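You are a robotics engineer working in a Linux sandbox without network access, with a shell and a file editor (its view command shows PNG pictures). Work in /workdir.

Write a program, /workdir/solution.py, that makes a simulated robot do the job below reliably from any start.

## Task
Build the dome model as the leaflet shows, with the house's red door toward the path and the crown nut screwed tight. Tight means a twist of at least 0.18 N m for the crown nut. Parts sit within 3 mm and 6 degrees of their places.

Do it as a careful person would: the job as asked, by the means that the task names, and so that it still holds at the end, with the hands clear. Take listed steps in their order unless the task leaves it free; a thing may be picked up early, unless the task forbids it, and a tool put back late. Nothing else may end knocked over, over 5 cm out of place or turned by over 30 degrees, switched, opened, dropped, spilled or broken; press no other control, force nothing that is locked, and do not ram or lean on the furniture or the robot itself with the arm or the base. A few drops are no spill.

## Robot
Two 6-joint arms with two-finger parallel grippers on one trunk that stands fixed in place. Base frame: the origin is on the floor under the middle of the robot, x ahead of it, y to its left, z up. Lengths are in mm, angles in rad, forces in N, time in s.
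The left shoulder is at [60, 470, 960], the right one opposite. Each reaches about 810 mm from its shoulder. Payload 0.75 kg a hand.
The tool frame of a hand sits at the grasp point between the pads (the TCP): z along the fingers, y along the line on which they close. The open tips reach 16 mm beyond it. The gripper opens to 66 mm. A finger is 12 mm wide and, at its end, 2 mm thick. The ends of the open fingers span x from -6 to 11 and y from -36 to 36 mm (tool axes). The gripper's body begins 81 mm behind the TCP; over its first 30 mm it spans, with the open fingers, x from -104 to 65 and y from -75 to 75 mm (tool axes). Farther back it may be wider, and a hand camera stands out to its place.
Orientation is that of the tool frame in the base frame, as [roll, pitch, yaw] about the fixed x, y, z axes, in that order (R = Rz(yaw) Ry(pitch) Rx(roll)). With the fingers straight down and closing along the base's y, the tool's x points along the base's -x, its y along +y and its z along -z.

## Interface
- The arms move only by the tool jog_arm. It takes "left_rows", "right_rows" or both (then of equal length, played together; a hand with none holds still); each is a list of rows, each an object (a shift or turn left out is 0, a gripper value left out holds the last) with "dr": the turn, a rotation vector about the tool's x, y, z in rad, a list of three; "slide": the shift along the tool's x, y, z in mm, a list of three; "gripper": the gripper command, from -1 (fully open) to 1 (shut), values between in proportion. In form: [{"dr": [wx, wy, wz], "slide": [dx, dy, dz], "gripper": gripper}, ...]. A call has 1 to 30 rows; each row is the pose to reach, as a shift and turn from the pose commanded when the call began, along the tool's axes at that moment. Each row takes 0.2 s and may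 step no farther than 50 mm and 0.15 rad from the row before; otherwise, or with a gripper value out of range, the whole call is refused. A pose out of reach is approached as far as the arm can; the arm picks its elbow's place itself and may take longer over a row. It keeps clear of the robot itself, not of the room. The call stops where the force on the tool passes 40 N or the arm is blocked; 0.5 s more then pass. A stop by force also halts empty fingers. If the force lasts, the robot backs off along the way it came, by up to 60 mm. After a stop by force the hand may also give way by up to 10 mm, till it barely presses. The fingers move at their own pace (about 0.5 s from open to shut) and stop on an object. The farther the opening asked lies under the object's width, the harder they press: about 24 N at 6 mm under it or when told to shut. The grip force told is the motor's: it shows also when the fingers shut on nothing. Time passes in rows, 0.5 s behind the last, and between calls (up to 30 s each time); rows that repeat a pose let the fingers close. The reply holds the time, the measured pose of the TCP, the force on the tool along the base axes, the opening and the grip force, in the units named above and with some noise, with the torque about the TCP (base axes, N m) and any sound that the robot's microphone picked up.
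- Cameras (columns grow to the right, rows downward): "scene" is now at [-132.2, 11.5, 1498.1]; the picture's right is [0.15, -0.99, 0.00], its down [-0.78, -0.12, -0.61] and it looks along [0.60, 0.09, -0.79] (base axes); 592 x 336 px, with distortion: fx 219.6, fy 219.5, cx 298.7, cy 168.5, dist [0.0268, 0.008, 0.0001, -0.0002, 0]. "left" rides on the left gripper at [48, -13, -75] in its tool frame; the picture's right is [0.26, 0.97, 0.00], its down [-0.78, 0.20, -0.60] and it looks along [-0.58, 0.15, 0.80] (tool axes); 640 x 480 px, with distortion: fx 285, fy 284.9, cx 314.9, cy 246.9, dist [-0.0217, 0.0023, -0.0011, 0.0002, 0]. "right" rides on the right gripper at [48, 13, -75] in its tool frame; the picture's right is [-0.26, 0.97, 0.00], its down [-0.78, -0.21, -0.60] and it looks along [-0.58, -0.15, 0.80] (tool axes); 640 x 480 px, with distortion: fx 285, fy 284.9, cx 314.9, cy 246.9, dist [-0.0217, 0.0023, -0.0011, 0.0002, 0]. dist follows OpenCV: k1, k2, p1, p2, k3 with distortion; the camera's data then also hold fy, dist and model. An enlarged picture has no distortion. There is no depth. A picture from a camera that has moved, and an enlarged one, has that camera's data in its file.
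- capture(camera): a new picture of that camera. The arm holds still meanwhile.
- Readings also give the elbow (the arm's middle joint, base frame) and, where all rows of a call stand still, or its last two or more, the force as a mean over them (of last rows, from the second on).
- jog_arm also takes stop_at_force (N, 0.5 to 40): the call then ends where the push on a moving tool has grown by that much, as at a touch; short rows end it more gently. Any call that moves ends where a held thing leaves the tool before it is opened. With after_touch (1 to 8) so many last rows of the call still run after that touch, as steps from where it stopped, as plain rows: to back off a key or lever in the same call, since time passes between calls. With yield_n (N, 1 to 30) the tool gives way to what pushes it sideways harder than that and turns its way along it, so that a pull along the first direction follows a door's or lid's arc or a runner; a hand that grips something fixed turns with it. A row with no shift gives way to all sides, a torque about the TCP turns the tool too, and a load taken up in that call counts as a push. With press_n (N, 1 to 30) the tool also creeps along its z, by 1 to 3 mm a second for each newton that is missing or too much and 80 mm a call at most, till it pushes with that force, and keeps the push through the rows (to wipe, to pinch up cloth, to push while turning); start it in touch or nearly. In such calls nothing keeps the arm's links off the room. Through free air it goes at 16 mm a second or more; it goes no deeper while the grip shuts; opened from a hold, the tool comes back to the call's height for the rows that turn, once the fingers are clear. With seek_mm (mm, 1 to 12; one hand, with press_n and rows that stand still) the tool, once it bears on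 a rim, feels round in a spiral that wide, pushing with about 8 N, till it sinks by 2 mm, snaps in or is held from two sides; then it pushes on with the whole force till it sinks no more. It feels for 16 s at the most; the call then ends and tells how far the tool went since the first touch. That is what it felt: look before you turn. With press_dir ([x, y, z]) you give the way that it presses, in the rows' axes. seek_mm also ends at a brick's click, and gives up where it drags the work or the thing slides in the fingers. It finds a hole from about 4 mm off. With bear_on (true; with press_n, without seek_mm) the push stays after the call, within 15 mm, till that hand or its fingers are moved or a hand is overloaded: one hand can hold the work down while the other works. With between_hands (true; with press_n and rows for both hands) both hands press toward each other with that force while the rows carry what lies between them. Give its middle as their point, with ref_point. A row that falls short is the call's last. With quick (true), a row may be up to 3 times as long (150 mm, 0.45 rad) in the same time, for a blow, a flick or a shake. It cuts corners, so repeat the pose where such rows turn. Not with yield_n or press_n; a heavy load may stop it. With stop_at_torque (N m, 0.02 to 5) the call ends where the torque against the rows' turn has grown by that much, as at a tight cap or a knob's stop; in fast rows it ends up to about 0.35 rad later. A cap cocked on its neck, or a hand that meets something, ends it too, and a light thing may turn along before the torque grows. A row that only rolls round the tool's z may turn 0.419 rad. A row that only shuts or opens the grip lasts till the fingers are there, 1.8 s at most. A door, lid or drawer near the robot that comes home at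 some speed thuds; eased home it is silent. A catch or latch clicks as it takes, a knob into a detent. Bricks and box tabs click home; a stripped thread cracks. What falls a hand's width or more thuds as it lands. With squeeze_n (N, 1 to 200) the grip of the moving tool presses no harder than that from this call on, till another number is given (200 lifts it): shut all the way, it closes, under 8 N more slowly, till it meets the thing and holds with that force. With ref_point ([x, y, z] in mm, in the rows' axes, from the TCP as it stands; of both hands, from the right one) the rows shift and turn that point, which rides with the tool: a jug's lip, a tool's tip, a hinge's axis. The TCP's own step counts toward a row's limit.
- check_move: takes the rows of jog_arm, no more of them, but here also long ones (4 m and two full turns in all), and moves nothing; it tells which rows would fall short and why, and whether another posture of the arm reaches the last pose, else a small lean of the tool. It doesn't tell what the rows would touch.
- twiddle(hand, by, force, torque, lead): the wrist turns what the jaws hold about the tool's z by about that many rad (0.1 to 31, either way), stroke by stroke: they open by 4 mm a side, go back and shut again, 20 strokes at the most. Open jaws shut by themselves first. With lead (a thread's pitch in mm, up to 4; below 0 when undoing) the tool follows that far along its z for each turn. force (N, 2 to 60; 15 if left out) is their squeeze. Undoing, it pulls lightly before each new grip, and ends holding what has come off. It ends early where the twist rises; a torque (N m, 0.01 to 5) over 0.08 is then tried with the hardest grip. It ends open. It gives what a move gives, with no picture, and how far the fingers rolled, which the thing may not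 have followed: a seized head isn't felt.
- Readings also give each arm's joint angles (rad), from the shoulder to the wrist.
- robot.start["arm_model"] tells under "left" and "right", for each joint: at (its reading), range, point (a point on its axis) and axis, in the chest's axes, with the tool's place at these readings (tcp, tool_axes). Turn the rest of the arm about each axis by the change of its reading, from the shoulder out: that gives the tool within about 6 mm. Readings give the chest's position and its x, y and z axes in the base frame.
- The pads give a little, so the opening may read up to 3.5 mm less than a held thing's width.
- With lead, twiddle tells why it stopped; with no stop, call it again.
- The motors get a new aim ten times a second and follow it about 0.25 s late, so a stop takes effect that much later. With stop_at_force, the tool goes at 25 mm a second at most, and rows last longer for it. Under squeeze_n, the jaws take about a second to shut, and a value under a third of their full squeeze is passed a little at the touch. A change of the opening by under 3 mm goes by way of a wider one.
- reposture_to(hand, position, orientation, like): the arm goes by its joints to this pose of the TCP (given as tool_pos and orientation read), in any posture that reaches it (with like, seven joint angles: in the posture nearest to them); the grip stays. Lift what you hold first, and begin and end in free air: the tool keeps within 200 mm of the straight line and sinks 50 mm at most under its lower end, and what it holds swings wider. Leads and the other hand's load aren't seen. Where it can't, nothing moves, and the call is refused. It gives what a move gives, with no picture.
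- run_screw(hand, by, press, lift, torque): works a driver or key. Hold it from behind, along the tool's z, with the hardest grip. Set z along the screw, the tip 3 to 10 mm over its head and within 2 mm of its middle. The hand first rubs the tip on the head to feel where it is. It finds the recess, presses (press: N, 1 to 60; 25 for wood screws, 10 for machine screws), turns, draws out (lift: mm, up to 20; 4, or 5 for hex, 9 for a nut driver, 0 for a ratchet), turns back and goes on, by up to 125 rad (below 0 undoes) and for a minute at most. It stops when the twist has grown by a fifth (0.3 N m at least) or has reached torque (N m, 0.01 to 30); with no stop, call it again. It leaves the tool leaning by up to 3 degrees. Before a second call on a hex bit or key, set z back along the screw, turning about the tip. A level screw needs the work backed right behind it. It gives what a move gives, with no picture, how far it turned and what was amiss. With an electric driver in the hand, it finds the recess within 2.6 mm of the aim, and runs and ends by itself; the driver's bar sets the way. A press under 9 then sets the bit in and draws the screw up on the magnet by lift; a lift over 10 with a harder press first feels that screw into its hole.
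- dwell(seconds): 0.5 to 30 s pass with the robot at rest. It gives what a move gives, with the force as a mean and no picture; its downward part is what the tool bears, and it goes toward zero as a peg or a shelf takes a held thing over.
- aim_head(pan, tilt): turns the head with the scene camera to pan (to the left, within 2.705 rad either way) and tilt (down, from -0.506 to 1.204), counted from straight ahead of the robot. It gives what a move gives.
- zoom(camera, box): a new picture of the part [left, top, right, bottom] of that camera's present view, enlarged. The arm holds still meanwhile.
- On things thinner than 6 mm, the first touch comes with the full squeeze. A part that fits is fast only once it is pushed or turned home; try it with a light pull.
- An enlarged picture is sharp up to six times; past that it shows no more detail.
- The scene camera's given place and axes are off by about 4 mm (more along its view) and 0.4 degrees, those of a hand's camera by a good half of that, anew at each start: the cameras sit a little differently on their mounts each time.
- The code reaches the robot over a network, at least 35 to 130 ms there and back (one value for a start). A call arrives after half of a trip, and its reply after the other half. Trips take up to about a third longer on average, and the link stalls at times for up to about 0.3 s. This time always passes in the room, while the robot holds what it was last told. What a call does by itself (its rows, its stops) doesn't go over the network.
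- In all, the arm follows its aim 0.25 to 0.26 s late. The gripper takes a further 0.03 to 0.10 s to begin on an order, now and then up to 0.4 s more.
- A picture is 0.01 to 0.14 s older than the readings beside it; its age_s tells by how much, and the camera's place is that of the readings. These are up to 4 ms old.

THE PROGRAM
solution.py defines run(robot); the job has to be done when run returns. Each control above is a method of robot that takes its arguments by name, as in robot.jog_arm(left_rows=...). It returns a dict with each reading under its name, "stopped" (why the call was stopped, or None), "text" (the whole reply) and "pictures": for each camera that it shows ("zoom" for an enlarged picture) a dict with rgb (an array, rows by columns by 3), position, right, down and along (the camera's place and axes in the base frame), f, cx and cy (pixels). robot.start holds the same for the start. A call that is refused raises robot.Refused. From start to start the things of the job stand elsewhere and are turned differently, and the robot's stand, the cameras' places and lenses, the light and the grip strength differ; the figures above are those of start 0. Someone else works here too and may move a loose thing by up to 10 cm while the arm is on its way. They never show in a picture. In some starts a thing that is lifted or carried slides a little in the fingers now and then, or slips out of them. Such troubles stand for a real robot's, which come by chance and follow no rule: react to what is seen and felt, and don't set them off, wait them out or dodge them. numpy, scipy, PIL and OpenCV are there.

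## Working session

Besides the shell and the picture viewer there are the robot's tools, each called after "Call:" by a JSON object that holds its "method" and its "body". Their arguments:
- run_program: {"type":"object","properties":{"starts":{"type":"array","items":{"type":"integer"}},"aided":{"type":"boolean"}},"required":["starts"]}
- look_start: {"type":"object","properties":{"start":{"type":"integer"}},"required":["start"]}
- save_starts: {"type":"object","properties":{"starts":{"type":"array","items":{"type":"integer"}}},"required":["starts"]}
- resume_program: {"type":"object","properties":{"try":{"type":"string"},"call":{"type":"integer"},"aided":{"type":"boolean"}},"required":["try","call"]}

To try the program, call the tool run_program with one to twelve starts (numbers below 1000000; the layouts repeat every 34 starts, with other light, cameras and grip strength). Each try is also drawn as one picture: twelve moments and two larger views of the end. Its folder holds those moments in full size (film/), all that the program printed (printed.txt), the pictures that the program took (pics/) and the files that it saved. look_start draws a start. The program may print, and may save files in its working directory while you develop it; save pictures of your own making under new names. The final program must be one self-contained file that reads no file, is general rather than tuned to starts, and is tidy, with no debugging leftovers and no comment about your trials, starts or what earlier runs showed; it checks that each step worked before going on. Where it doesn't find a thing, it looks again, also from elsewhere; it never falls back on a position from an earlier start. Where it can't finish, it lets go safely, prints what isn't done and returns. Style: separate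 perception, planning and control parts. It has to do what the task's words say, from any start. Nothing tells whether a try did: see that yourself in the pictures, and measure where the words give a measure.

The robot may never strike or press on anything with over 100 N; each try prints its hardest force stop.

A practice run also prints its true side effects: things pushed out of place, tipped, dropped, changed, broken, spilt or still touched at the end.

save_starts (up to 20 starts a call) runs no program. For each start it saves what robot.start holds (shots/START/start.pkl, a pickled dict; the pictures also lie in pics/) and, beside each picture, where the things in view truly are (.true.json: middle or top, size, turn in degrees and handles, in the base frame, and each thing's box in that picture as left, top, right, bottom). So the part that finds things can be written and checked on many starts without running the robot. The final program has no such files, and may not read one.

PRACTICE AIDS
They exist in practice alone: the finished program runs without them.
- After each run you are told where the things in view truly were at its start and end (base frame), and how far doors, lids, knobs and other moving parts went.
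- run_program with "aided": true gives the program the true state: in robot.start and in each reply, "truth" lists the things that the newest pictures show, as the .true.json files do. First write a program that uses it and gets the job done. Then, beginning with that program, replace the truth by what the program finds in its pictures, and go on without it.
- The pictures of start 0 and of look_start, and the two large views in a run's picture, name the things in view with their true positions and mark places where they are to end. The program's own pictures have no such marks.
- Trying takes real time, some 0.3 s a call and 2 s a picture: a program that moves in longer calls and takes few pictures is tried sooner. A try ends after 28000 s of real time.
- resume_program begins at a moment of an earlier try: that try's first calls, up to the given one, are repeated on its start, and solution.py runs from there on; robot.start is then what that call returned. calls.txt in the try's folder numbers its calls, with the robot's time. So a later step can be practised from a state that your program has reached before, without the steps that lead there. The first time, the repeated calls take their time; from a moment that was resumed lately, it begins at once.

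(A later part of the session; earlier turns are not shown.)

```bash
cd /workdir; cat src/l_insert.py src/h_places.py src/i_swing.py src/i_views.py src/c_shapes.py
```

```text
# =============================================================================
# Control: setting a part into its place
# =============================================================================

class Insertion:
    """Sets the thing in a hand into its place, while the other hand's camera watches from another side."""

    def __init__(self, skills, hand, place, goal):
        self.skills, self.belief, self.hand, self.place, self.thing = skills, skills.belief, hand, place, hand.load
        self.turn = pose(R=rot_z(yaw_of(inv(place.aim) @ goal)))
        self.watcher = "scene"

    def tool(self, height):
        """The tool's pose with the thing so high above its seat."""
        return lifted(self.place.aim @ self.turn, height) @ inv(self.thing.local)

    @property
    def offset(self):
        return inv(self.place.aim @ self.turn) @ self.thing.pose

    @property
    def height(self):
        return self.thing.pose[2, 3] - self.place.pose[2, 3]

    @property
    def caught(self):
        """One end of the thing has stayed behind, so that it leans."""
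        return lean_of(self.offset) > 3.5 * DEG

    def post_watcher(self):
        hand, place, T = self.hand, self.place, self.tool(0)
        postures = solve_joints(hand.side, np.array([T, lifted(T, place.entry + 30), backed(T, BACK)]))
        targets = apply(place.aim, [(0, 0, place.entry + 3), (0, 0, place.entry + 14)])
        own = unit((T @ self.belief.cameras[hand.side].local)[:3, 3] - targets[0])
        side = OTHER[hand.side]
        if self.skills.watch(side, targets, lambda ways: 1.5 * (ways @ own) ** 2, postures, [self.thing, place.parent]):
            self.watcher = side
        else:
            self.skills.rest(side)
        if self.skills.eyes.look(self.watcher, self.belief.things).missed(self.belief.base):
            raise Setback("the base is not where it was")

    def measure(self, shift, turn):
        """Measures the held thing against its place with two cameras."""
        thing, place, eyes = self.thing, self.place, self.skills.eyes
        self.skills.check_hold(self.hand)
        for scale in (1, 4):
            self.skills.slacken(thing, scale * shift, scale * turn)
            fits = [eyes.look(self.hand.side, [thing, *place.marks])]
            middle = (apply(place.pose, UP * place.entry) + thing.middle) / 2
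            fits.append(eyes.look(self.watcher, [thing, *place.marks], middle, max(0.8 * thing.shape.radius, 42)))
            if any(fit.saw(thing) for fit in fits) and any(fit.saw(mark) for fit in fits for mark in place.marks):
                return
            self.skills.jolted()
        raise Setback(f"the {thing.shape.name} and its place do not show as expected")

    def line_up(self):
        """Brings the thing to just above the rim."""
        low = self.place.entry + 3.5
        self.hand.glide(self.tool(low))
        for attempt in range(5):
            self.hand.run_up(self.tool(low + 20), self.tool(low))
            if self.place.stray(self.offset) < 0.9 + 0.1 * attempt and lean_of(self.offset) < 1.5 * DEG:
                break

    def lower(self, height, stride):
        count = int(abs(self.height - height) / stride) + 1
        self.hand.follow([self.tool(h) for h in np.linspace(self.height, height, count + 1)[1:]], learn=False)

    def rock(self, down, sideways):
        self.hand.rock(self.tool(self.height - 2), self.thing.pose[:3, 3], down, sideways)
        self.skills.jolted()

    def enter(self):
        """Lowers the thing past the rim; tells whether it went in."""
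        inside = self.place.entry - 3.2
        self.hand.carry_on([self.tool(h) for h in np.linspace(self.height, max(self.place.entry - 6, -1), 5)])
        if self.height > inside:
            self.rock(3.0, 1.8)
        return self.height <= inside

    def seat(self):
        """Lowers the thing to its seat; tells whether it got there."""
        for _ in range(4):
            self.lower(-2.0, 4)
            if self.height > 1.2:
                self.rock(4.0, 1.5)
            self.measure(0.7, 2)
            if self.caught or not 1.5 < self.height < self.place.entry - 2:
                break
        return self.height <= 1.5

    def release(self):
        """Lets go, and looks how the thing sits."""
        skills, place, thing = self.skills, self.place, self.thing
        drop = max(self.height, 0)
        self.belief.put(thing, place.parent, place.local @ self.turn, np.zeros(6))
        skills.let_go(self.hand)
        skills.jolted()
        for scale in (1, 3):
            self.belief.loosen(thing, scale * spread((0.6, 0.6, 1 + 0.6 * drop), 1.5))
            fits = [skills.eyes.look(name, [thing, *place.marks], thing.middle, thing.shape.radius + 35)
                    for name in (self.hand.side, self.watcher)]
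            if any(fit.saw(thing) for fit in fits):
                return
        raise Setback(f"the {thing.shape.name} does not show in its place")

    def run(self):
        skills, hand, place = self.skills, self.hand, self.place
        skills.make_room(hand.side, [self.tool(0), self.tool(90)])
        skills.move(hand, solve_joints(hand.side, self.tool(place.entry + 34)))
        skills.see_load(hand, 0.5, 1, [self.belief.base])
        self.post_watcher()
        for attempt in range(4):
            hand.glide(self.tool(place.entry + 20), learn=not attempt)
            self.measure(*((0.7, 2) if attempt else (0.3, 0.5)))
            self.line_up()
            deep = self.enter() and (self.seat() or (attempt > 0 and self.height < place.entry - 4))
            if deep and (attempt > 1 or not self.caught):
                return self.release()
        raise Setback(f"the {self.thing.shape.name} does not go in")
# =============================================================================
# Planning: the places of the leaflet
# =============================================================================

EDGE_RADIUS = {HOUSE: 17, ROOF: 14, MAST: 6}
COVERS = {HOUSE: (ROOF,), ROOF: (RIB,), TREE: (RIB,), MAST: (RIB,), RIB: (HOOP, NUT), HOOP: (NUT,)}


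class Place:
    """Where a part goes: its pose in another thing, and how far above this it meets the rim."""

    def __init__(self, name, shape, parent, local, entry):
        self.name, self.shape, self.parent, self.local, self.entry = name, shape, parent, local, entry

    @property
    def pose(self):
        return self.parent.pose @ self.local

    @property
    def aim(self):
        """The pose in which the part is brought in."""
        return self.pose

    @property
    def marks(self):
        """The things that tell where the place is."""
        return [self.parent, *self.parent.carriers]

    def seat(self, thing):
        """The nearest of the poses in which a thing sits here, in the parent's frame."""
        turn = yaw_of(inv(self.pose) @ thing.pose)
        return self.local @ pose(R=rot_z(turn - wrap(turn, 2 * np.pi / (thing.shape.symmetry or 3600))))

    def offset(self, thing):
        return inv(self.parent.pose @ self.seat(thing)) @ thing.pose

    def misfit(self, thing):
        """How far a thing is from this place, as a share of the 3 mm and 6 degrees that are allowed."""
        T, centre = self.offset(thing), thing.shape.centre
        return max(norm(apply(T, centre) - centre) / 3, norm(rotvec(T)) / (6 * DEG))

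    def stray(self, offset):
        """How far to the side the part's leading edge is, at an offset from its aim."""
        return norm(offset[:2, 3]) + EDGE_RADIUS.get(self.shape, 0) * abs(yaw_of(offset))


class RibPlace(Place):
    """A rib's foot goes into a socket of the base, its top into a slot of the mast."""

    MOUTH = rib_point(RIB_INNER, np.arccos(24 / RIB_INNER))

    def __init__(self, name, base, mast, turn):
        super().__init__(name, RIB, base, pose(RIB_RADIUS * heading(turn) + TURF * UP, rot_z(turn)), 14.0)
        self.mast = mast

    @property
    def aim(self):
        """Turned toward the slot as it stands, and leaning back so that the foot goes in first."""
        slots = [24 * heading(turn) + 133 * UP for turn in RIB_TURNS]
        slots = apply(inv(self.pose) @ self.mast.pose, slots)
        x, y, _ = slots[np.argmax(slots[:, 0])]
        return self.pose @ pose(R=rot_z(np.clip(y / x, -2.5 * DEG, 2.5 * DEG)) @ rot_y(1.5 * DEG))

    @property
    def marks(self):
        return [self.parent, self.mast]

    def stray(self, offset):
        return max(norm(offset[:2, 3]), 0.8 * abs(apply(offset, self.MOUTH)[1]))


class NutPlace(Place):
    """The nut is set on the start of the thread; it is in its place anywhere down the thread."""

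    def __init__(self, name, mast):
        super().__init__(name, NUT, mast, pose((0, 0, THREAD_START)), STUD_TOP - THREAD_START)

    def seat(self, thing):
        height = (inv(self.pose) @ thing.pose)[2, 3]
        return shifted(super().seat(thing), UP * np.clip(height, THREAD_END - THREAD_START, 0))


def leaflet(belief):
    """The places, in the order of the leaflet's steps; the far ribs come before the near ones."""
    base, (house,), (mast,) = belief.base, belief.all_of(HOUSE), belief.all_of(MAST)
    return [Place("house", HOUSE, base, pose((*FRAME_AT, TURF), rot_z(-np.pi / 2)), 5.5),
            Place("roof", ROOF, house, pose((0, 0, 25.2)), 6.8),
            Place("right tree", TREE, base, pose((*TREE_AT[1], TURF)), 12.5),
            Place("left tree", TREE, base, pose((*TREE_AT[0], TURF)), 12.5),
            Place("mast", MAST, base, pose((0, 0, TURF)), 24),
            *[RibPlace(f"rib {n}", base, mast, turn) for n, turn in enumerate(RIB_TURNS[[5, 0, 4, 1, 3, 2]], 1)],
            Place("hoop", HOOP, base, pose((0, 0, 103.7)), 12),
            NutPlace("crown nut", mast)]
# =============================================================================
# Planning: strokes that turn the nut
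# =============================================================================

class Swing:
    """A hand that pinches the nut's knurl and swings round the stud, clockwise from one turn to another.

    Few places let the fingers point straight down, so the hand may lean.
    """

    def __init__(self, side, lean):
        self.side, self.lean, self.first, self.last = side, lean, 0.0, 0.0
        self.hold = pinching_tool(KNURL_GRIP * UP, rot_y(lean) @ np.diag([-1.0, 1.0, -1.0]), -UP)

    @property
    def angle(self):
        return self.first - self.last

    def tools(self, point, turns):
        """Tool poses with the underside of the nut at a point."""
        return np.array([pose(point, rot_z(turn)) for turn in turns]) @ self.hold

    def widen(self, space, point):
        """Takes the longest stretch that the arm can follow."""
        turns = np.arange(720, 0, -5) * DEG
        tools = self.tools(point, turns[:72])
        q = solve_joints(self.side, tools)
        room = np.minimum(joint_room(q), joint_room(solve_joints(self.side, lifted(tools, 15))))
        free = (room > 0.09) & (q[:, 4] > 0.42)
        for i in np.flatnonzero(free):
            free[i] = space.arm_gap(q[i], 42, most=4) > 2
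        linked = np.tile(free & np.roll(free, 1) & (np.abs(q - np.roll(q, 1, 0)).max(1) < 0.3), 2)
        begin = 0
        for i in range(1, len(turns)):
            begin = max(begin, i - 60) if linked[i] else i
            if turns[begin] - turns[i] > self.angle + 1e-6:
                self.first, self.last = turns[begin], turns[i]
        return self


def best_swing(belief, nut, point):
    """The hand and the lean that give the longest stroke."""
    swings = []
    for side in SIDES:
        space = Space(belief, side, skip=[nut])
        swings += [Swing(side, lean).widen(space, point) for lean in np.arange(-65, 5, 5) * DEG]
    return max(swings, key=lambda swing: swing.angle * (1 - 0.2 * abs(swing.lean)))
# =============================================================================
# Planning: where to look from
# =============================================================================

def rest_joints(side):
    """A posture beside the table, out of the scene camera's way."""
    sign = 1 if side == "left" else -1
    return solve_joints(side, pose((300, sign * 560, 1090), rot_z(sign * 0.35) @ np.diag([-1.0, 1.0, -1.0])))


def unhidden(space, eyes, targets):
    """For each eye, the share of the targets that nothing hides."""
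    rays = eyes[:, None] - targets
    steps = np.concatenate([np.arange(9, 60, 4), np.arange(60, 300, 9)])[:, None]
    points = targets[:, None] + unit(rays)[:, :, None] * np.minimum(steps, np.linalg.norm(rays, axis=2)[..., None, None])
    gaps = space.tree.query(points, distance_upper_bound=14)[0]
    return (gaps > np.clip(steps[:, 0] / 7, 2.6, 13)).all(2).mean(1)


def viewpoints(belief, space, sight, targets, preference, elevations=(20, 33, 46, 60), distances=(180, 240, 320)):
    """Postures from which a hand's camera sees some points, the best first.

    The arm keeps clear of space, the view of sight. preference gives the cost of each direction toward the camera.
    """
    middle, side = targets.mean(0), space.side
    choices = itertools.product(np.arange(0, 360, 15) * DEG, np.array(elevations) * DEG, distances)
    turns, rises, distances = np.array(list(choices)).T
    outward = np.c_[np.cos(turns) * np.cos(rises), np.sin(turns) * np.cos(rises), np.sin(rises)]
    eyes = middle + outward * distances[:, None]
    right = unit(np.cross(UP, outward))
    cameras = np.tile(np.eye(4), (len(eyes), 1, 1))
    cameras[:, :3] = np.stack([right, np.cross(-outward, right), -outward, eyes], -1)
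    aims = np.array([pose(R=rot_z(roll) @ rot(X_AXIS * -0.25)) for roll in np.arange(0, 360, 45) * DEG])
    tools = cameras[:, None] @ aims @ inv(belief.cameras[side].local)
    costs = posture_cost(side, [tools])
    reached = np.isfinite(costs).any(1)
    shares = np.zeros(len(eyes))
    shares[reached] = unhidden(sight, eyes[reached], targets)
    costs += (distances / 350 + preference(outward) + np.where(shares > 0, 2.5 * (1 - shares), np.inf))[:, None]
    joints = solve_joints(side, tools)
    costs += 0.06 * np.abs(joints - belief.arms[side].joints).sum(-1)
    for i in np.argsort(costs, axis=None)[:min(np.isfinite(costs).sum(), 400)]:
        q = joints.reshape(-1, 6)[i]
        if space.arm_gap(q, OPEN, most=42) > 40:
            yield q
# The model's measures. Heights of the base count from the table, those of a part from its underside.
TURF, BASE_RADIUS, PLATE = 18.0, 145.0, 9.0
FRAME_AT, TREE_AT = (-62.0, 0.0), ((33.0, 56.0), (33.0, -56.0))
RIB_RADIUS, RIB_INNER, RIB_OUTER, RIB_CENTRE = 118.0, 111.0, 125.0, 15.4
RIB_TURNS = np.arange(30, 360, 60) * DEG
STUD_TOP, THREAD_START, THREAD_END, PITCH = 151.0, 144.15, 138.2, 1.0
RACK_PITCH = 37.0
RACK_PLATES = (((-24.8, -117), (112.2, 150.7)), ((-138.7, -107.5), (-89.9, 111.1)))


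def base_mesh():
    """The round base; its path points along -x."""
    mesh = Mesh().lathe([(BASE_RADIUS, 0), (BASE_RADIUS, TURF), (140, TURF)], "wood", 72, top="turf")
    mesh.socket(hex_hole(16.8), 4, TURF, 42, "orange")
    for turn in RIB_TURNS:
        mesh.socket(square_hole(14.8, 6.8), 4, TURF, 32, "orange", pose(RIB_RADIUS * heading(turn), rot_z(turn)))
    for at in TREE_AT:
        mesh.socket(round_hole(4.4), 3.6, TURF, 30.5, "bark", pose((*at, 0)))
    mesh.socket(square_hole(34.8, 46.8), 3, TURF, 23.5, "steel", pose((*FRAME_AT, 0)))
    z = TURF + 0.3
    return mesh.patch([[-82.5, 7.6, z], [-139, 14, z], [-139, -14, z], [-82.5, -7.6, z]], "sand").done()


def rack_mesh():
    """The rack, with the holder strip before it. The ribs stand along its y axis, their tops toward +x."""
    mesh = Mesh()
    for low, high in RACK_PLATES:
        mesh.box((*low, 0), (*high, PLATE), "plate")
    mesh.box((91.3, -107.2, 119.5), (103.3, 107.2, 129.6), "wood")
    for y in (-102.5, 102.5):
        mesh.box((91.3, y - 4.3, PLATE), (103.3, y + 4.3, 119.5), "wood")
    for k in range(6):
        mesh.socket(square_hole(15.5, 7.5), 4, PLATE, 20.5, "steel", pose((0, (k - 2.5) * RACK_PITCH, 0)))
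    for y in (82.1, 22.1):
        mesh.socket(round_hole(4.8), 4, PLATE, 20.5, "steel", pose((-114.3, y, 0)))
    return mesh.socket(hex_hole(18), 4, PLATE, 25, "steel", pose((-114.3, -55.2, 0))).done()


def house_mesh():
    """The house; its door is on the side that faces -y."""
    outline = square_hole(38.8, 26.8)
    rings = [outline(3.6, 0), outline(3.6, 32), outline(1.5, 32), outline(0, 30.5), outline(0, 25)]
    mesh = Mesh().loft(rings, "yellow", True, True)
    for x0, x1, z0, z1, material in ((-5.5, 5.5, 7, 25.5, "red"), (10.3, 18.4, 16.2, 24.3, "glass"),
                                     (-18.4, -10.3, 16.2, 24.3, "glass")):
        mesh.patch([[x0, -17.3, z0], [x1, -17.3, z0], [x1, -17.3, z1], [x0, -17.3, z1]], material)
    return mesh.done()


def roof_mesh():
    def gable(x):
        return [[x, -20, 6.5], [x, 20, 6.5], [x, 20, 11], [x, 1, 26], [x, -1, 26], [x, -20, 11]]
    mesh = Mesh().loft([gable(-25), gable(25)], "tile", True, True)
    return mesh.loft([rectangle(38, 26, 0), rectangle(38, 26, 6.5)], "tile", True).done()


def tree_mesh():
    profile = [(4, 0), (4, 25.6), (5.6, 25.6), (13.1, 32.6), (13.1, 46.8), (9.2, 55.7), (3.3, 61)]
    return Mesh().lathe(profile, ["bark"] + ["leaf"] * 5, 20, bottom=True, top=True).done()


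def mast_mesh():
    """The mast; the wedges between the slots of its hub stand over the corners of its foot."""
    def wedge(gap, z):
        half = 30 * DEG - np.arcsin(gap / 27)
        return np.array([[2 * gap, 0, z]] + [27 * heading(a) + z * UP for a in np.linspace(-half, half, 4)])
    mesh = Mesh().loft([hexagon(16, 0), hexagon(16, 28.5)], "orange", True, True)
    mesh.lathe([(7, 28.5), (7, 118)], "wood", 20)
    mesh.lathe([(27, 118), (27, 122.5)], "orange", 36, bottom=True, top=True)
    mesh.lathe([(9.5, 122.5), (9.5, 136.4)], "orange", 20, top=True)
    mesh.lathe([(3, 136.4), (3, 149.5), (2, 151)], "steel", 12, top=True)
    for k in range(6):
        T = pose(R=rot_z(k * 60 * DEG))
        mesh.loft([apply(T, wedge(*at)) for at in ((3.4, 122.5), (3.4, 132.3), (5.05, 136.4))], "orange", top=True)
    return mesh.done()


def rib_point(radius, angle):
    """A point in the plane of a rib, whose origin is under its foot and whose x points away from the mast."""
    return np.array([radius * np.cos(angle) - RIB_RADIUS, 0.0, RIB_CENTRE + radius * np.sin(angle)])


def rib_mesh():
    knob, ledge = 24.3 * DEG, 34.2 * DEG
    cuts = [(np.array([-x, 0, z]), np.array([x, 0, z])) for x, z in ((5.5, 0), (7, 1.5))]
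    cuts += [(rib_point(RIB_INNER, a), rib_point(RIB_OUTER, a)) for a in np.linspace(0, knob, 6)]
    cuts.append((rib_point(RIB_INNER, (knob + ledge) / 2), np.array([-3.0, 0, rib_point(RIB_OUTER, ledge)[2]])))
    cuts += [(rib_point(RIB_INNER, a), np.minimum(rib_point(RIB_OUTER, b), 138))
             for a, b in np.linspace((ledge, ledge), np.arccos([10.8 / RIB_INNER, 10.8 / RIB_OUTER]), 11)]
    half = np.array([0, 3.0, 0])
    return Mesh().loft([[o - half, o + half, i + half, i - half] for i, o in cuts], "wood", True, True).done()


def hoop_mesh():
    return Mesh().lathe([(104.7, 0), (112, 0), (112, 12), (104.7, 12), (104.7, 0)], "pink", 72).done()


def nut_mesh():
    profile = [(3.3, 0), (19, 0), (19, 4), (12.9, 4), (12.9, 16), (3.3, 16), (3.3, 0)]
    return Mesh().lathe(profile, ["brass"] * 5 + ["hole"], 30).done()


class Shape:
    """A kind of thing. It looks the same after 1 / symmetry of a turn about z (0: after any turn)."""

    def __init__(self, name, mesh, material, symmetry):
        self.name, self.mesh, self.material, self.symmetry = name, mesh, material, symmetry
        self.cloud = surface_points(mesh, 4.0)
        self.centre = (mesh.points.min(0) + mesh.points.max(0)) / 2
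        self.radius = float(np.linalg.norm(mesh.points - self.centre, axis=1).max())


BASE = Shape("base", base_mesh(), "turf", 1)
RACK = Shape("rack", rack_mesh(), "wood", 1)
HOUSE = Shape("house", house_mesh(), "yellow", 1)
ROOF = Shape("roof", roof_mesh(), "tile", 2)
TREE = Shape("tree", tree_mesh(), "leaf", 0)
MAST = Shape("mast", mast_mesh(), "orange", 6)
RIB = Shape("rib", rib_mesh(), "wood", 1)
HOOP = Shape("hoop", hoop_mesh(), "pink", 0)
NUT = Shape("nut", nut_mesh(), "brass", 0)
KIT = [BASE, RACK, HOOP, TREE, TREE, MAST, HOUSE, ROOF, NUT] + 6 * [RIB]


def finger_mesh(sign):
    """One finger in the tool's frame, with its inner tip at y = 0."""
    cuts = ((-78, -15, 22, 8, 26), (-60, -15, 22, 8, 26), (-59, -27, 27, 8, 25.7), (-50, -26.4, 29, 7.2, 25.7),
            (-39, -22.3, 22, 6, 25.7), (-33.8, -20.3, 18.4, 5.5, 23.4), (15.6, -1.85, 8.75, 0.23, 1.08))
    rings = [np.array([[x1, y0, z], [x1, y1, z], [x0, y1, z], [x0, y0, z]], float) for z, x0, x1, y0, y1 in cuts]
    rings = [ring[::sign] * (1, sign, 1) for ring in rings]
    return Mesh().loft(rings, ["robot"] * 5 + ["finger"], True, True).done()


FINGERS = {sign: finger_mesh(sign) for sign in (1, -1)}
PAD = np.array([3.0, 0.0, 9.0])

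# Boxes round the rest of a hand, in the tool's frame: rails, bracket, rear camera, wrist.
HAND_BOXES = (((-24, -75, -112), (22, 75, -77)), ((-66, -22, -135), (28, 22, -88)),
              ((-107, -25, -140), (-60, 25, -88)), ((-30, -32, -215), (30, 32, -108)))


def camera_box(side):
    y = -13 if side == "left" else 13
    return (20, y - 13, -92), (63, y + 13, -61)


def boxes_mesh(boxes):
    mesh = Mesh()
    for low, high in boxes:
        mesh.box(low, high, "robot")
    return mesh.done()


HAND_MESH = boxes_mesh(HAND_BOXES)
CAMERA_MESH = {side: boxes_mesh([camera_box(side)]) for side in ("left", "right")}
LINK_MESH = boxes_mesh([((-28, -34, -20), (28, 34, 320))])
```

```bash
cd /workdir; cat src/i_grasps.py; cat dev/harness.py
```

```text
# =============================================================================
# Planning: grasps, and routes from a thing's pose to its place
# =============================================================================

OPEN = 66.0
X_AXIS, Y_AXIS = np.eye(3)[:2]
BACK, LIFT, KNURL_GRIP = 65.0, 42.0, 7.5


def pinches(shape):
    """Where a shape can be pinched: (point, closing axis, width, how ill that suits setting it in).

    A direction may follow: the fingers then come that way, and their tips go just as far as the point.
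    """
    if shape is HOUSE:
        return [((0, 0, z), axis, width, cost + z / 100)
                for z in (17, 24) for axis, width, cost in ((Y_AXIS, 34, 0), (X_AXIS, 46, 0.1))]
    if shape is ROOF:
        return [((0, 0, 16), X_AXIS, 50, 0), ((0, 0, 13), Y_AXIS, 40, 1.2)]
    if shape is TREE:
        return [((0, 0, 41), X_AXIS, 26, 0), ((0, 0, 16), X_AXIS, 8, 1.0)]
    if shape is MAST:
        return [((0, 0, z), heading(a), width, cost) for a in np.arange(0, 60, 15) * DEG
                for z, width, cost in ((55, 13.8, 0), (85, 13.8, 0.3), (129, 54, 1.2))]
    if shape is HOOP:
        return [((108.35, 0, z), X_AXIS, 7.3, (z - 9) / 10) for z in (9, 11)]
    if shape is NUT:
        return [(KNURL_GRIP * UP, X_AXIS, 25.8, 0.2, -UP), ((0, 0, 3), X_AXIS, 38, 5)]
    faces = [(rib_point(RIB_RADIUS, a), Y_AXIS, 6) for a in np.arange(12, 80, 8) * DEG]
    edges = [(rib_point(RIB_RADIUS, a), rot_y(-a)[0:3, 0], 14) for a in np.array([14, 44, 58, 72]) * DEG]
    return ([(point, axis, width, -point[0] / 45 + point[2] / 200 + (width > 6) * 0.6) for point, axis, width in faces + edges]
            + [(point + 1.3 * way, axis, width, 5, way) for point, axis, width in edges for way in (Y_AXIS, -Y_AXIS)])


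def pinching_tool(point, R, way=None):
    """The pose of a tool with its pads at a point, or with its fingertips that far along a direction."""
    if way is not None:
        point = point - way * ((FINGERS[1].points[-4:] - PAD) @ (way @ R)).max()
    return pose(point, R) @ pose(-PAD)


def backed(T, distance):
    """Tool poses drawn back along their fingers."""
    return T @ pose((0, 0, -distance))


def lifted(T, height):
    return pose((0, 0, height)) @ T


def doorstep(T):
    """Where a hand stops to look on its way to a grasp."""
    return lifted(backed(T, BACK), 25)


def opening(width):
    """How far the fingers open on their way to a thing."""
    return min(OPEN, width + 20)


def loosened(width):
    """How far they open to let go of it."""
    return min(OPEN, 1.45 * width + 7)


def symmetry_turns(shape):
    count = shape.symmetry or 24
    return np.array([pose(R=rot_z(k * 2 * np.pi / count)) for k in range(count)])


class Grasps:
    """All ways to hold a shape: tool poses in its frame. Those of one kind differ by its symmetry alone."""

    def __init__(self, shape):
        found = []
        for point, axis, width, cost, *way in pinches(shape):
            first = unit(np.cross(axis, np.cross(axis, UP)))
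            for sign, angle in itertools.product((1, -1)[:1 + shape.symmetry % 2], np.arange(-180, 180, 10) * DEG):
                z = rot(axis * angle) @ first
                tool = pinching_tool(point, np.c_[np.cross(sign * axis, z), sign * axis, z], *way)
                if (not way or z @ way[0] > 0.45) and self.fits(shape, tool, width):
                    found.append((tool, width, cost))
        turns = symmetry_turns(shape)
        self.tools = np.array([turn @ tool for tool, _, _ in found for turn in turns])
        self.widths, self.costs = np.repeat([row[1:] for row in found], len(turns), axis=0).T
        self.copies = len(turns)

    def unlike(self, tool):
        """How much each grasp differs from a tool pose."""
        return np.linalg.norm((self.tools - tool)[:, :3] * (1, 1, 1, 0.015), axis=(1, 2))

    @staticmethod
    def fits(shape, tool, width):
        """The hand touches the shape nowhere but at the pinch."""
        points = apply(inv(tool), shape.cloud)
        checks = [(0, width + 2, 0.6)] + [(back, loosened(width), 1.2) for back in (0, 12, 25, 45)]
        return all(hand_gap(side, points + (0, 0, back), gap, 3) > least
                   for back, gap, least in checks for side in SIDES[:1 + (back == 0)])


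grasps_of = functools.lru_cache(None)(Grasps)


def posture_cost(side, stacks, least=0.06):
    """How ill the arm stands at the worst of several stacks of tool poses; infinite if out of reach."""
    q = solve_joints(side, np.asarray(stacks))
    room = joint_room(q).min(0)
    jump = np.abs(q - q[0]).max((0, -1))
    straight = 1.5 * np.maximum(0.6 - q[0, ..., 4], 0) + 1.5 * np.maximum(0.85 - q[..., 2].min(0), 0)
    cost = np.maximum(1 - room / 0.3, 0) ** 2 + straight + 0.03 * np.abs(q[0, ..., 3:]).sum(-1)
    return np.where((room > least) & (jump < 0.9), cost, np.inf)


def clearance_cost(space, checks, ease=0.0):
    """Cost of the tightest of some (tool pose, opening, least clearance); infinite if one is too tight."""
    spare = 8.0
    for T, width, least in checks:
        spare = min(spare, space.hand_gap(T, width, least + max(spare, 0)) - least)
        if spare < -ease:
            return np.inf
    return 0.7 * (1 - spare / 8) ** 2


def pick_costs(space, tools, widths, more=0.0):
    """Costs of picking up with each tool pose, on top of some other costs."""
    costs = posture_cost(space.side, [tools, doorstep(tools), lifted(tools, LIFT)]) + more
    for i in np.flatnonzero(np.isfinite(costs)):
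        T, wide = tools[i], opening(widths[i])
        costs[i] += clearance_cost(space, [(T, wide, 1.5), (backed(T, 20), wide, 4), (backed(T, 40), wide, 5),
                                           (doorstep(T), wide, 14), (lifted(T, 20), widths[i], 3),
                                           (lifted(T, LIFT), widths[i], 5)])
    return costs


def place_costs(space, tools, widths, ease=0.0):
    """Costs of setting a thing down with each tool pose; ease lets the hand come closer to things."""
    costs = posture_cost(space.side, [tools, backed(tools, BACK), lifted(tools, LIFT + 15)], 0.1 - 0.03 * ease)
    for i in np.flatnonzero(np.isfinite(costs)):
        T, wide = tools[i], loosened(widths[i])
        costs[i] += clearance_cost(space, [(T, wide, 1.5), (backed(T, 20), wide, 4), (backed(T, 40), wide, 5),
                                           (backed(T, BACK), wide, 8), (lifted(T, 20), widths[i], 3),
                                           (lifted(T, LIFT), widths[i], 6)], ease)
    return costs


def way_out(space, T, width):
    """A pose to which an empty hand can go straight from among things; back along its fingers if that is free."""
    def merit(end):
        joints = solve_joints(space.side, np.array([between(T, end, share) for share in (0.15, 0.3, 0.5, 0.75, 1)]))
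        return sum(min(space.arm_gap(q, width, most=4), 4) for q in joints) + 300 * min(joint_room(joints).min(), 0)
    ends = [backed(T, BACK), doorstep(T), backed(T, 30), lifted(T, LIFT)]
    return ends[np.argmax([merit(end) - 2 * k for k, end in enumerate(ends)])]


class Hold:
    """A hand on a thing: the tool's pose in the thing's frame."""

    def __init__(self, side, tool, width):
        self.side, self.tool, self.width = side, tool, width


class Step:
    """The next step on a thing's way, with the cost of the whole way.

    Its kind is "pick" (with a hold), "hand over" (to a hold, at a pose), "set down" or "set in" (at a pose).
    """

    def __init__(self, cost, kind=None, hold=None, at=None):
        self.cost, self.kind, self.hold, self.at = cost, kind, hold, at


MEETING_TURNS = Rotation.random(700, random_state=0).as_matrix()
SET_DOWN_COST = {HOUSE: 1.2, ROOF: 1.2, NUT: 1.2, TREE: 2.2, MAST: 5.0}
SET_DOWN_SPOTS = ([(-55, y, TURF) for y in (-68, 68)] + [(x, y, 0) for x, side in ((-150, 115), (-110, 160), (-50, 195))
                                                         for y in (-side, side)])
FREE_SPOTS = [(x, side * y, 0) for x in (-140, -80, -10) for y in (170, 240, 310, 380, 450) for side in (1, -1)]


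class Router:
    """Plans how a thing gets to its place: which hand picks it up, and how it changes hands on the way."""

    HANDOVER = 1.2

    def __init__(self, belief, thing, goal, failed=()):
        self.belief, self.thing, self.goal = belief, thing, goal
        self.grasps = grasps = grasps_of(thing.shape)
        self.spaces = {side: Space(belief, side, skip=[thing]) for side in SIDES}
        self.placing, self.retaking = {}, {}
        self.shunning = {side: np.zeros(len(grasps.tools)) for side in SIDES}
        for hold in failed:
            self.shunning[hold.side] += 0.8 * np.exp(-(grasps.unlike(hold.tool) / 0.7) ** 2)
        for side in SIDES:
            costs = place_costs(self.spaces[side], goal @ grasps.tools, grasps.widths) + grasps.costs
            self.placing[side] = np.repeat(costs.reshape(-1, grasps.copies).min(1), grasps.copies) + self.shunning[side]

    def hold(self, side, index):
        return Hold(side, self.grasps.tools[index], self.grasps.widths[index])

    def varied(self, costs, count, apart=0.3):
        """Indices of some cheap grasps that are unlike each other."""
        chosen, costs = [], costs.copy()
        while len(chosen) < count and np.isfinite(costs.min()):
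            chosen.append(int(np.argmin(costs)))
            costs[self.grasps.unlike(self.grasps.tools[chosen[-1]]) < 1.5 * apart] = np.inf
        return chosen

    def setting_in(self, hold):
        """The way straight to the cheapest of the equivalent goals."""
        goals = self.goal @ symmetry_turns(self.thing.shape)
        costs = place_costs(self.spaces[hold.side], goals @ hold.tool, np.full(len(goals), hold.width), ease=2.5)
        like = np.argmin(self.grasps.unlike(hold.tool))
        cost = costs.min() + self.grasps.costs[like] + self.shunning[hold.side][like] - 0.4
        return Step(cost, "set in", at=goals[np.argmin(costs)])

    @staticmethod
    def sharing_cost(giver, taker):
        """Cost of two hands being on the thing together; infinite if they would touch."""
        spare = 12.0
        for taker_back, giver_back in ((0, 0), (15, 0), (0, 15), (35, 0), (0, 35), (BACK, 0), (0, BACK)):
            T = inv(backed(taker.tool, taker_back)) @ backed(giver.tool, giver_back)
            for width in (giver.width, loosened(giver.width)):
                points = apply(T, hand_cloud(giver.side, width))
                spare = min(spare, hand_gap(taker.side, points, opening(taker.width), spare + 5) - 5)
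                if spare < 0:
                    return np.inf
        return 0.6 * (1 - spare / 12) ** 2

    def meeting(self, giver, taker):
        """The cheapest pose of the thing in the air that both hands reach, with its cost."""
        middle = (giver.tool[:3, 3] + taker.tool[:3, 3]) / 2
        x, _, table = self.belief.base.pose[:3, 3]
        poses = np.tile(np.eye(4), (4, len(MEETING_TURNS), 1, 1))
        poses[..., :3, :3] = MEETING_TURNS
        x = np.clip(x - 150, 320, 380)
        places = np.array([(x, 0, table + 210), (x, 70, table + 230), (x, -70, table + 230), (x, 0, table + 290)])
        poses[..., :3, 3] = places[:, None] - MEETING_TURNS @ middle
        poses = poses.reshape(-1, 4, 4)
        costs = (poses[:, :3, :3] @ middle + poses[:, :3, 3] - table - 210)[:, 2] / 400
        for hold in (giver, taker):
            costs = costs + posture_cost(hold.side, [poses @ hold.tool, poses @ backed(hold.tool, BACK)])
        for i in np.argsort(costs)[:25]:
            if np.isfinite(costs[i]) and self.can_meet(poses[i], giver, taker):
                return 0.5 * costs[i], poses[i]
        return np.inf, None

    def can_meet(self, T, giver, taker):
        if self.spaces["left"].load_gap(apply(T, self.thing.shape.cloud[::5]), 30) < 25:
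            return False
        joints = {hold.side: solve_joints(hold.side, T @ hold.tool) for hold in (giver, taker)}
        for side, q in joints.items():
            elbow, wrist = arm_frames(side, q)[1][2:4]
            other = arm_cloud(OTHER[side], joints[OTHER[side]], OPEN)
            if self.spaces[side].arm_gap(q, OPEN, most=35) < 30 or segment_gaps(other, elbow, wrist).min() < 80:
                return False
        return True

    def one_handover(self, giver, limit):
        """The cheapest way with one handover, if it costs less than a limit."""
        side, best, tried = OTHER[giver.side], Step(limit), 0
        for i in self.varied(self.placing[side], 60, 0.2):
            cost = self.placing[side][i] + self.HANDOVER
            if cost >= best.cost or tried >= 12:
                break
            taker = self.hold(side, i)
            cost += self.sharing_cost(giver, taker)
            if cost < best.cost:
                more, T = self.meeting(giver, taker)
                tried += 1
                if cost + more < best.cost:
                    best = Step(cost + more, "hand over", taker, T)
        return best

    def two_handovers(self, giver, limit):
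        """Likewise, where the thing comes back to the hand that has it."""
        best, tried = Step(limit), 0
        least = self.placing[giver.side].min() + 2 * self.HANDOVER
        weight = np.linalg.norm(self.grasps.tools[:, :3, 3] - self.thing.shape.centre, axis=1) / 300
        for i in self.varied(weight + self.grasps.costs / 10, 90, 0.5):
            if least >= best.cost or tried >= 8:
                break
            taker = self.hold(OTHER[giver.side], i)
            cost = self.HANDOVER + self.sharing_cost(giver, taker)
            if cost + least - self.HANDOVER < best.cost:
                more, T = self.meeting(giver, taker)
                if T is not None:
                    rest = self.one_handover(taker, best.cost - cost - more)
                    tried += 1
                    if rest.kind:
                        best = Step(cost + more + rest.cost, "hand over", taker, T)
        return best

    def retaking_cost(self, T):
        """Cost of the way on for the thing where it stands at T."""
        turn = wrap(yaw_of(T), 2 * np.pi / (self.thing.shape.symmetry or 24))
        key = (*T[:3, 3].round(), round(turn, 2))
        if key not in self.retaking:
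            tools = T @ self.grasps.tools
            self.retaking[key] = min(pick_costs(self.spaces[side], tools, self.grasps.widths, self.placing[side]).min()
                                     for side in SIDES)
        return self.retaking[key]

    def setting_down(self, giver, limit):
        """Likewise, where the thing is stood up on the way and picked up anew."""
        best, space, shape = Step(limit), self.spaces[giver.side], self.thing.shape
        first = SET_DOWN_COST.get(shape, np.inf)
        least = first + min(costs.min() for costs in self.placing.values())
        for spot in SET_DOWN_SPOTS if least < limit else ():
            T = self.belief.base.pose @ pose(spot)
            if space.tree.query(apply(T, shape.cloud[::3] + 14 * UP))[0].min() < 13:
                continue
            poses = T @ np.array([pose(R=rot_z(turn)) for turn in np.arange(0, 360, 30) * DEG])
            costs = place_costs(space, poses @ giver.tool, np.full(len(poses), giver.width))
            for i in np.flatnonzero(costs + least < best.cost):
                cost = first + costs[i] + self.retaking_cost(poses[i])
                if cost < best.cost:
                    best = Step(cost, "set down", at=poses[i])
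        return best

    def onward(self, hold):
        """The next step for a thing that is held; its kind is None if there is no way."""
        best = self.setting_in(hold)
        best = best if np.isfinite(best.cost) else Step(np.inf)
        for way in (self.one_handover, self.setting_down, self.two_handovers):
            step = way(hold, best.cost)
            best = step if step.kind else best
        return best

    def laying_down(self, hold):
        """A pose on the table in which to leave the held thing: at rest if that can be, else as it hangs."""
        shape, space = self.thing.shape, self.spaces[hold.side]
        R = self.thing.pose[:3, :3]
        hanging = pose((*-(R @ shape.centre)[:2], -(shape.mesh.points @ R[2]).min()), R)
        turns = np.array([pose(R=rot_z(turn)) for turn in np.arange(0, 360, 30) * DEG])
        for rests in (rest_poses(shape), [hanging], [lifted(hanging, 15)]):
            poses = np.concatenate([self.belief.table.pose @ pose(spot) @ turns @ rest for spot in FREE_SPOTS for rest in rests])
            costs = posture_cost(hold.side, [poses @ hold.tool])
            for T in poses[np.argsort(costs)[:np.isfinite(costs).sum()]]:
                if (space.tree.query(apply(T, shape.cloud[::5]), distance_upper_bound=30)[0].min() > 20
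                        and np.isfinite(place_costs(space, (T @ hold.tool)[None], [hold.width], ease=1.0)[0])):
                    return Step(0, "set down", at=T)
        return Step(np.inf)

    def pick(self):
        """The first step for a thing that stands or lies about."""
        tools = self.thing.pose @ self.grasps.tools
        picking = {side: pick_costs(self.spaces[side], tools, self.grasps.widths, self.shunning[side]) for side in SIDES}
        best = Step(np.inf)
        for side in SIDES:
            costs = picking[side] + self.placing[side]
            if costs.min() < best.cost:
                best = Step(costs.min(), "pick", self.hold(side, np.argmin(costs)))
        for way, choices in ((self.setting_down, 3), (self.one_handover, 8), (self.two_handovers, 2)):
            for side in SIDES:
                costs = picking[side] + self.grasps.costs / 10
                for i in self.varied(costs, choices, 0.4):
                    rest = way(self.hold(side, i), best.cost - costs[i])
                    if rest.kind:
                        best = Step(costs[i] + rest.cost, "pick", self.hold(side, i))
        return best
# ---- dev harness (not part of the final program)
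import pickle as _pickle, glob as _glob, json as _json, os as _os, time as _time, traceback as _tb
np.set_printoptions(precision=2, suppress=True, linewidth=220)
NAMES={'plywood rib':RIB,'model tree':TREE,'dome mast':MAST,'model house':HOUSE,'house roof':ROOF,'pink hoop':HOOP,'crown nut':NUT}
OVERLAYS=CHECKPOINTS=True; CK=None; _LOG=[None]; _R=[None]
def log(*w):
    if _LOG[0] is None: _LOG[0]=open('log.txt','w',1)
    print(*w,file=_LOG[0])
_print=print
def print(*w,**k):
    if 'file' not in k and _R[0] is not None: log(f'!! [{_R[0].n}]',*w)
    _print(*w,**k)
class Logged:
    def __init__(s,robot,first=0): s.r=robot; s.start=robot.start; s.Refused=robot.Refused; s.n=first; s.f=open('calls.pkl','wb'); _R[0]=s
    def __getattr__(s,name):
        def f(**a):
            t=_time.time(); r=getattr(s.r,name)(**a); s.n+=1
            _pickle.dump((s.n,name,a,{k:v for k,v in r.items() if k!='pictures'},_time.time()-t),s.f); s.f.flush()
            odd=[l for l in r.get('text','').split('\n') if 'sound' in l or 'heard' in l]
            if odd or r.get('stopped'): log(f'   [{s.n}] !',r.get('stopped'),*odd)
            return r
        return f
def _globals_by_id():
    d={}
    for k,v in list(globals().items()):
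        if isinstance(v,Shape): d[id(v)]=('g',k); d[id(v.mesh)]=('m',k)
        elif isinstance(v,type) and v.__module__==Shape.__module__: d[id(v)]=('g',k)
    return d
def checkpoint(robot,state,tag):
    ids=_globals_by_id()
    class P(_pickle.Pickler):
        def persistent_id(s,o): return ('r',) if o is robot else ids.get(id(o))
    keep={k:(l.rgb,l.smooth) for k,l in state.eyes.lenses.items()}
    for l in state.eyes.lenses.values(): l.rgb=l.smooth=None
    if CHECKPOINTS:
        with open(f'ck_{robot.n}.pkl','wb') as f: P(f).dump(state)
    for k,l in state.eyes.lenses.items(): l.rgb,l.smooth=keep[k]
    log(f'== checkpoint {robot.n} {tag}')
def load_checkpoint(robot,path):
    class U(_pickle.Unpickler):
        def persistent_load(s,p): return robot if p[0]=='r' else globals()[p[1]] if p[0]=='g' else globals()[p[1]].mesh
    robot.n=int(path.split('ck_')[-1][:-4]); return U(open(path,'rb')).load()
def _overlay(pic,cam,items,gamma=0.8):
    dr=Drawing(pic,cam,items); im=(255*(pic.rgb[:,:,::-1]/255.)**gamma).astype(np.uint8).copy()
    for m,T in items:
        e=Edges(dr,m,inv(cam)@T,spacing=5,most=5000)
        for p in e.pixel: cv2.circle(im,tuple(np.round(p*16).astype(int)),9,(255,255,0),-1,cv2.LINE_AA,4)
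    return im
def tw(T): return to_twist(T)*np.r_[1,1,1,[1/DEG]*3]
def _wrap(cls,name,after,before=lambda *a,**k:None):
    old=getattr(cls,name)
    def new(*a,**k):
        b=before(*a,**k); r=old(*a,**k); after(r,b,*a,**k); return r
    setattr(cls,name,new)
def _after_look(f,b,s,name,things,point=None,radius=None):
    n=_R[0].n
    log(f'   [{n}] look {name}:',' '.join(f'{t.shape.name}:{m.quality:.2f}/{m.plain_count()}' for t,m in f.results.items()))
    _pickle.dump((n,name,f.camera_pose,[(t.shape.name,t.pose,f.results[t].quality if t in f.results else None) for t in s.belief.things],{k:(a.joints,a.width) for k,a in s.belief.arms.items()}),open('looks.pkl','ab'))
_wrap(Eyes,'look',_after_look)
def _show(tag): return lambda r,b,s,*a,**k: log(f'   [{_R[0].n}] {tag}',tw(s.offset),'stray %.1f'%s.place.stray(s.offset),r if r is not None else '')
for _k in('line_up','enter','seat','rock','measure'): _wrap(Insertion,_k,_show(_k))
_wrap(Insertion,'release',lambda r,b,s: log('   placed',s.place.name,tw(s.place.offset(s.thing)),'misfit %.2f'%s.place.misfit(s.thing)))
_wrap(Skills,'see_load',lambda r,b,s,h,*a: log('   in hand',r,tw(pose(-PAD)@h.load.local@inv(b)@pose(PAD)),'w',h.arm.width),lambda s,h,*a:h.load and h.load.local)
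_wrap(Skills,'close_on',lambda r,b,s,h,t,hold: log(f'   [{_R[0].n}] grip',h.arm.width,hold.width,s.link.reply[h.side+'_grip_force'],tw(t.local@hold.tool)))
for _k in('pick','onward'): _wrap(Router,_k,lambda r,b,s,*a: log(f'[{_R[0].n}] step',s.thing.shape.name,r.kind,'%.2f'%r.cost,*((r.hold.side,apply(r.hold.tool,PAD),r.hold.width) if r.hold else ()),'%.1fs'%(_time.time()-b)),lambda *a:_time.time())
_wrap(Screwing,'get_ready',lambda r,b,s: log('   swing',s.swing.side,s.swing.lean/DEG,s.swing.first/DEG,s.swing.last/DEG,s.watcher))
_wrap(Screwing,'stroke',lambda r,b,s,a: log(f'   [{_R[0].n}] stroke %.0f to %.0f twist %.2f w %.1f'%(a/DEG,s.turn/DEG,s.twist,s.hand.arm.width),s.skills.link.reply[s.hand.side+'_grip_force'],apply(s.hand.arm.pose,PAD)-apply(s.tool(s.turn),PAD)))
_wrap(Screwing,'measure',lambda r,b,s,a: log('   nut',r,s.nut.local[2,3].round(2),'mast',tw(s.mast.local)[:5],'base',tw(s.belief.base.local)[[0,1,5]]))
_wrap(Job,'inspect',lambda r,b,s: log('   inspect',*['%s %.2f'%(p.name,p.misfit(t)) for p,t in b.items()]),lambda s:dict(s.filled))
_wrap(Job,'work',lambda *a:None,lambda s: checkpoint(_R[0],s,getattr(s.next_place(),'name','screw')))
_wrap(Job,'recover',lambda *a:None,lambda s: checkpoint(_R[0],s,'recover'))
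_admit=admit
def admit(belief,name,picture,thing,guesses):
    r=_admit(belief,name,picture,thing,guesses); log(f'   [{_R[0].n}] admit {name}',thing.shape.name,r,np.array([g[0] for g in guesses]),*((thing.middle,thing.pose[2,:3],round(yaw_of(thing.pose)/DEG)) if r else ())); return r
_run=run
def run(robot):
    robot=Logged(robot)
    try:
        if CK:
            job=load_checkpoint(robot,CK); job.belief.take_readings(robot.start); job.begin=lambda:None
            if 'resumed' in globals(): resumed(job)
            del job.begin; Job.begin=lambda s:None; job.run(); job.finish()
        else: _run(robot)
    except Exception: log(_tb.format_exc()); raise
```

```bash
cd /workdir; ls runs runs/032_start15 | head -80
```

```text
runs:
002_start1
003_start0
004_start0
005_start0
006_start8
007_start8
008_start8
009_start8
010_start8
011_start8
012_start8
013_start8
014_start8
015_start8
016_start3
016_start8
017_start8
018_start8
019_start13
019_start3
019_start8
019_start9
020_start13
020_start3
020_start8
021_start8
022_start8
023_start8
024_start3
025_start8
026_start3
027_start8
028_start8
029_start12
029_start16
029_start19
029_start2
029_start5
029_start7
030_start0
030_start1
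030_start2
030_start4
031_start1
031_start10
031_start11
031_start12
031_start13
031_start14
031_start3
031_start5
031_start6
031_start7
031_start8
031_start9
032_start0
032_start15
032_start16
032_start17
032_start18
032_start19
032_start2
032_start4
032_start40
032_start42
032_start44
032_start45

runs/032_start15:
calls.pkl
calls.txt
ck_160.pkl
ck_165.pkl
ck_262.pkl
ck_267.pkl
ck_306.pkl
ck_337.pkl
ck_390.pkl
ck_421.pkl
```

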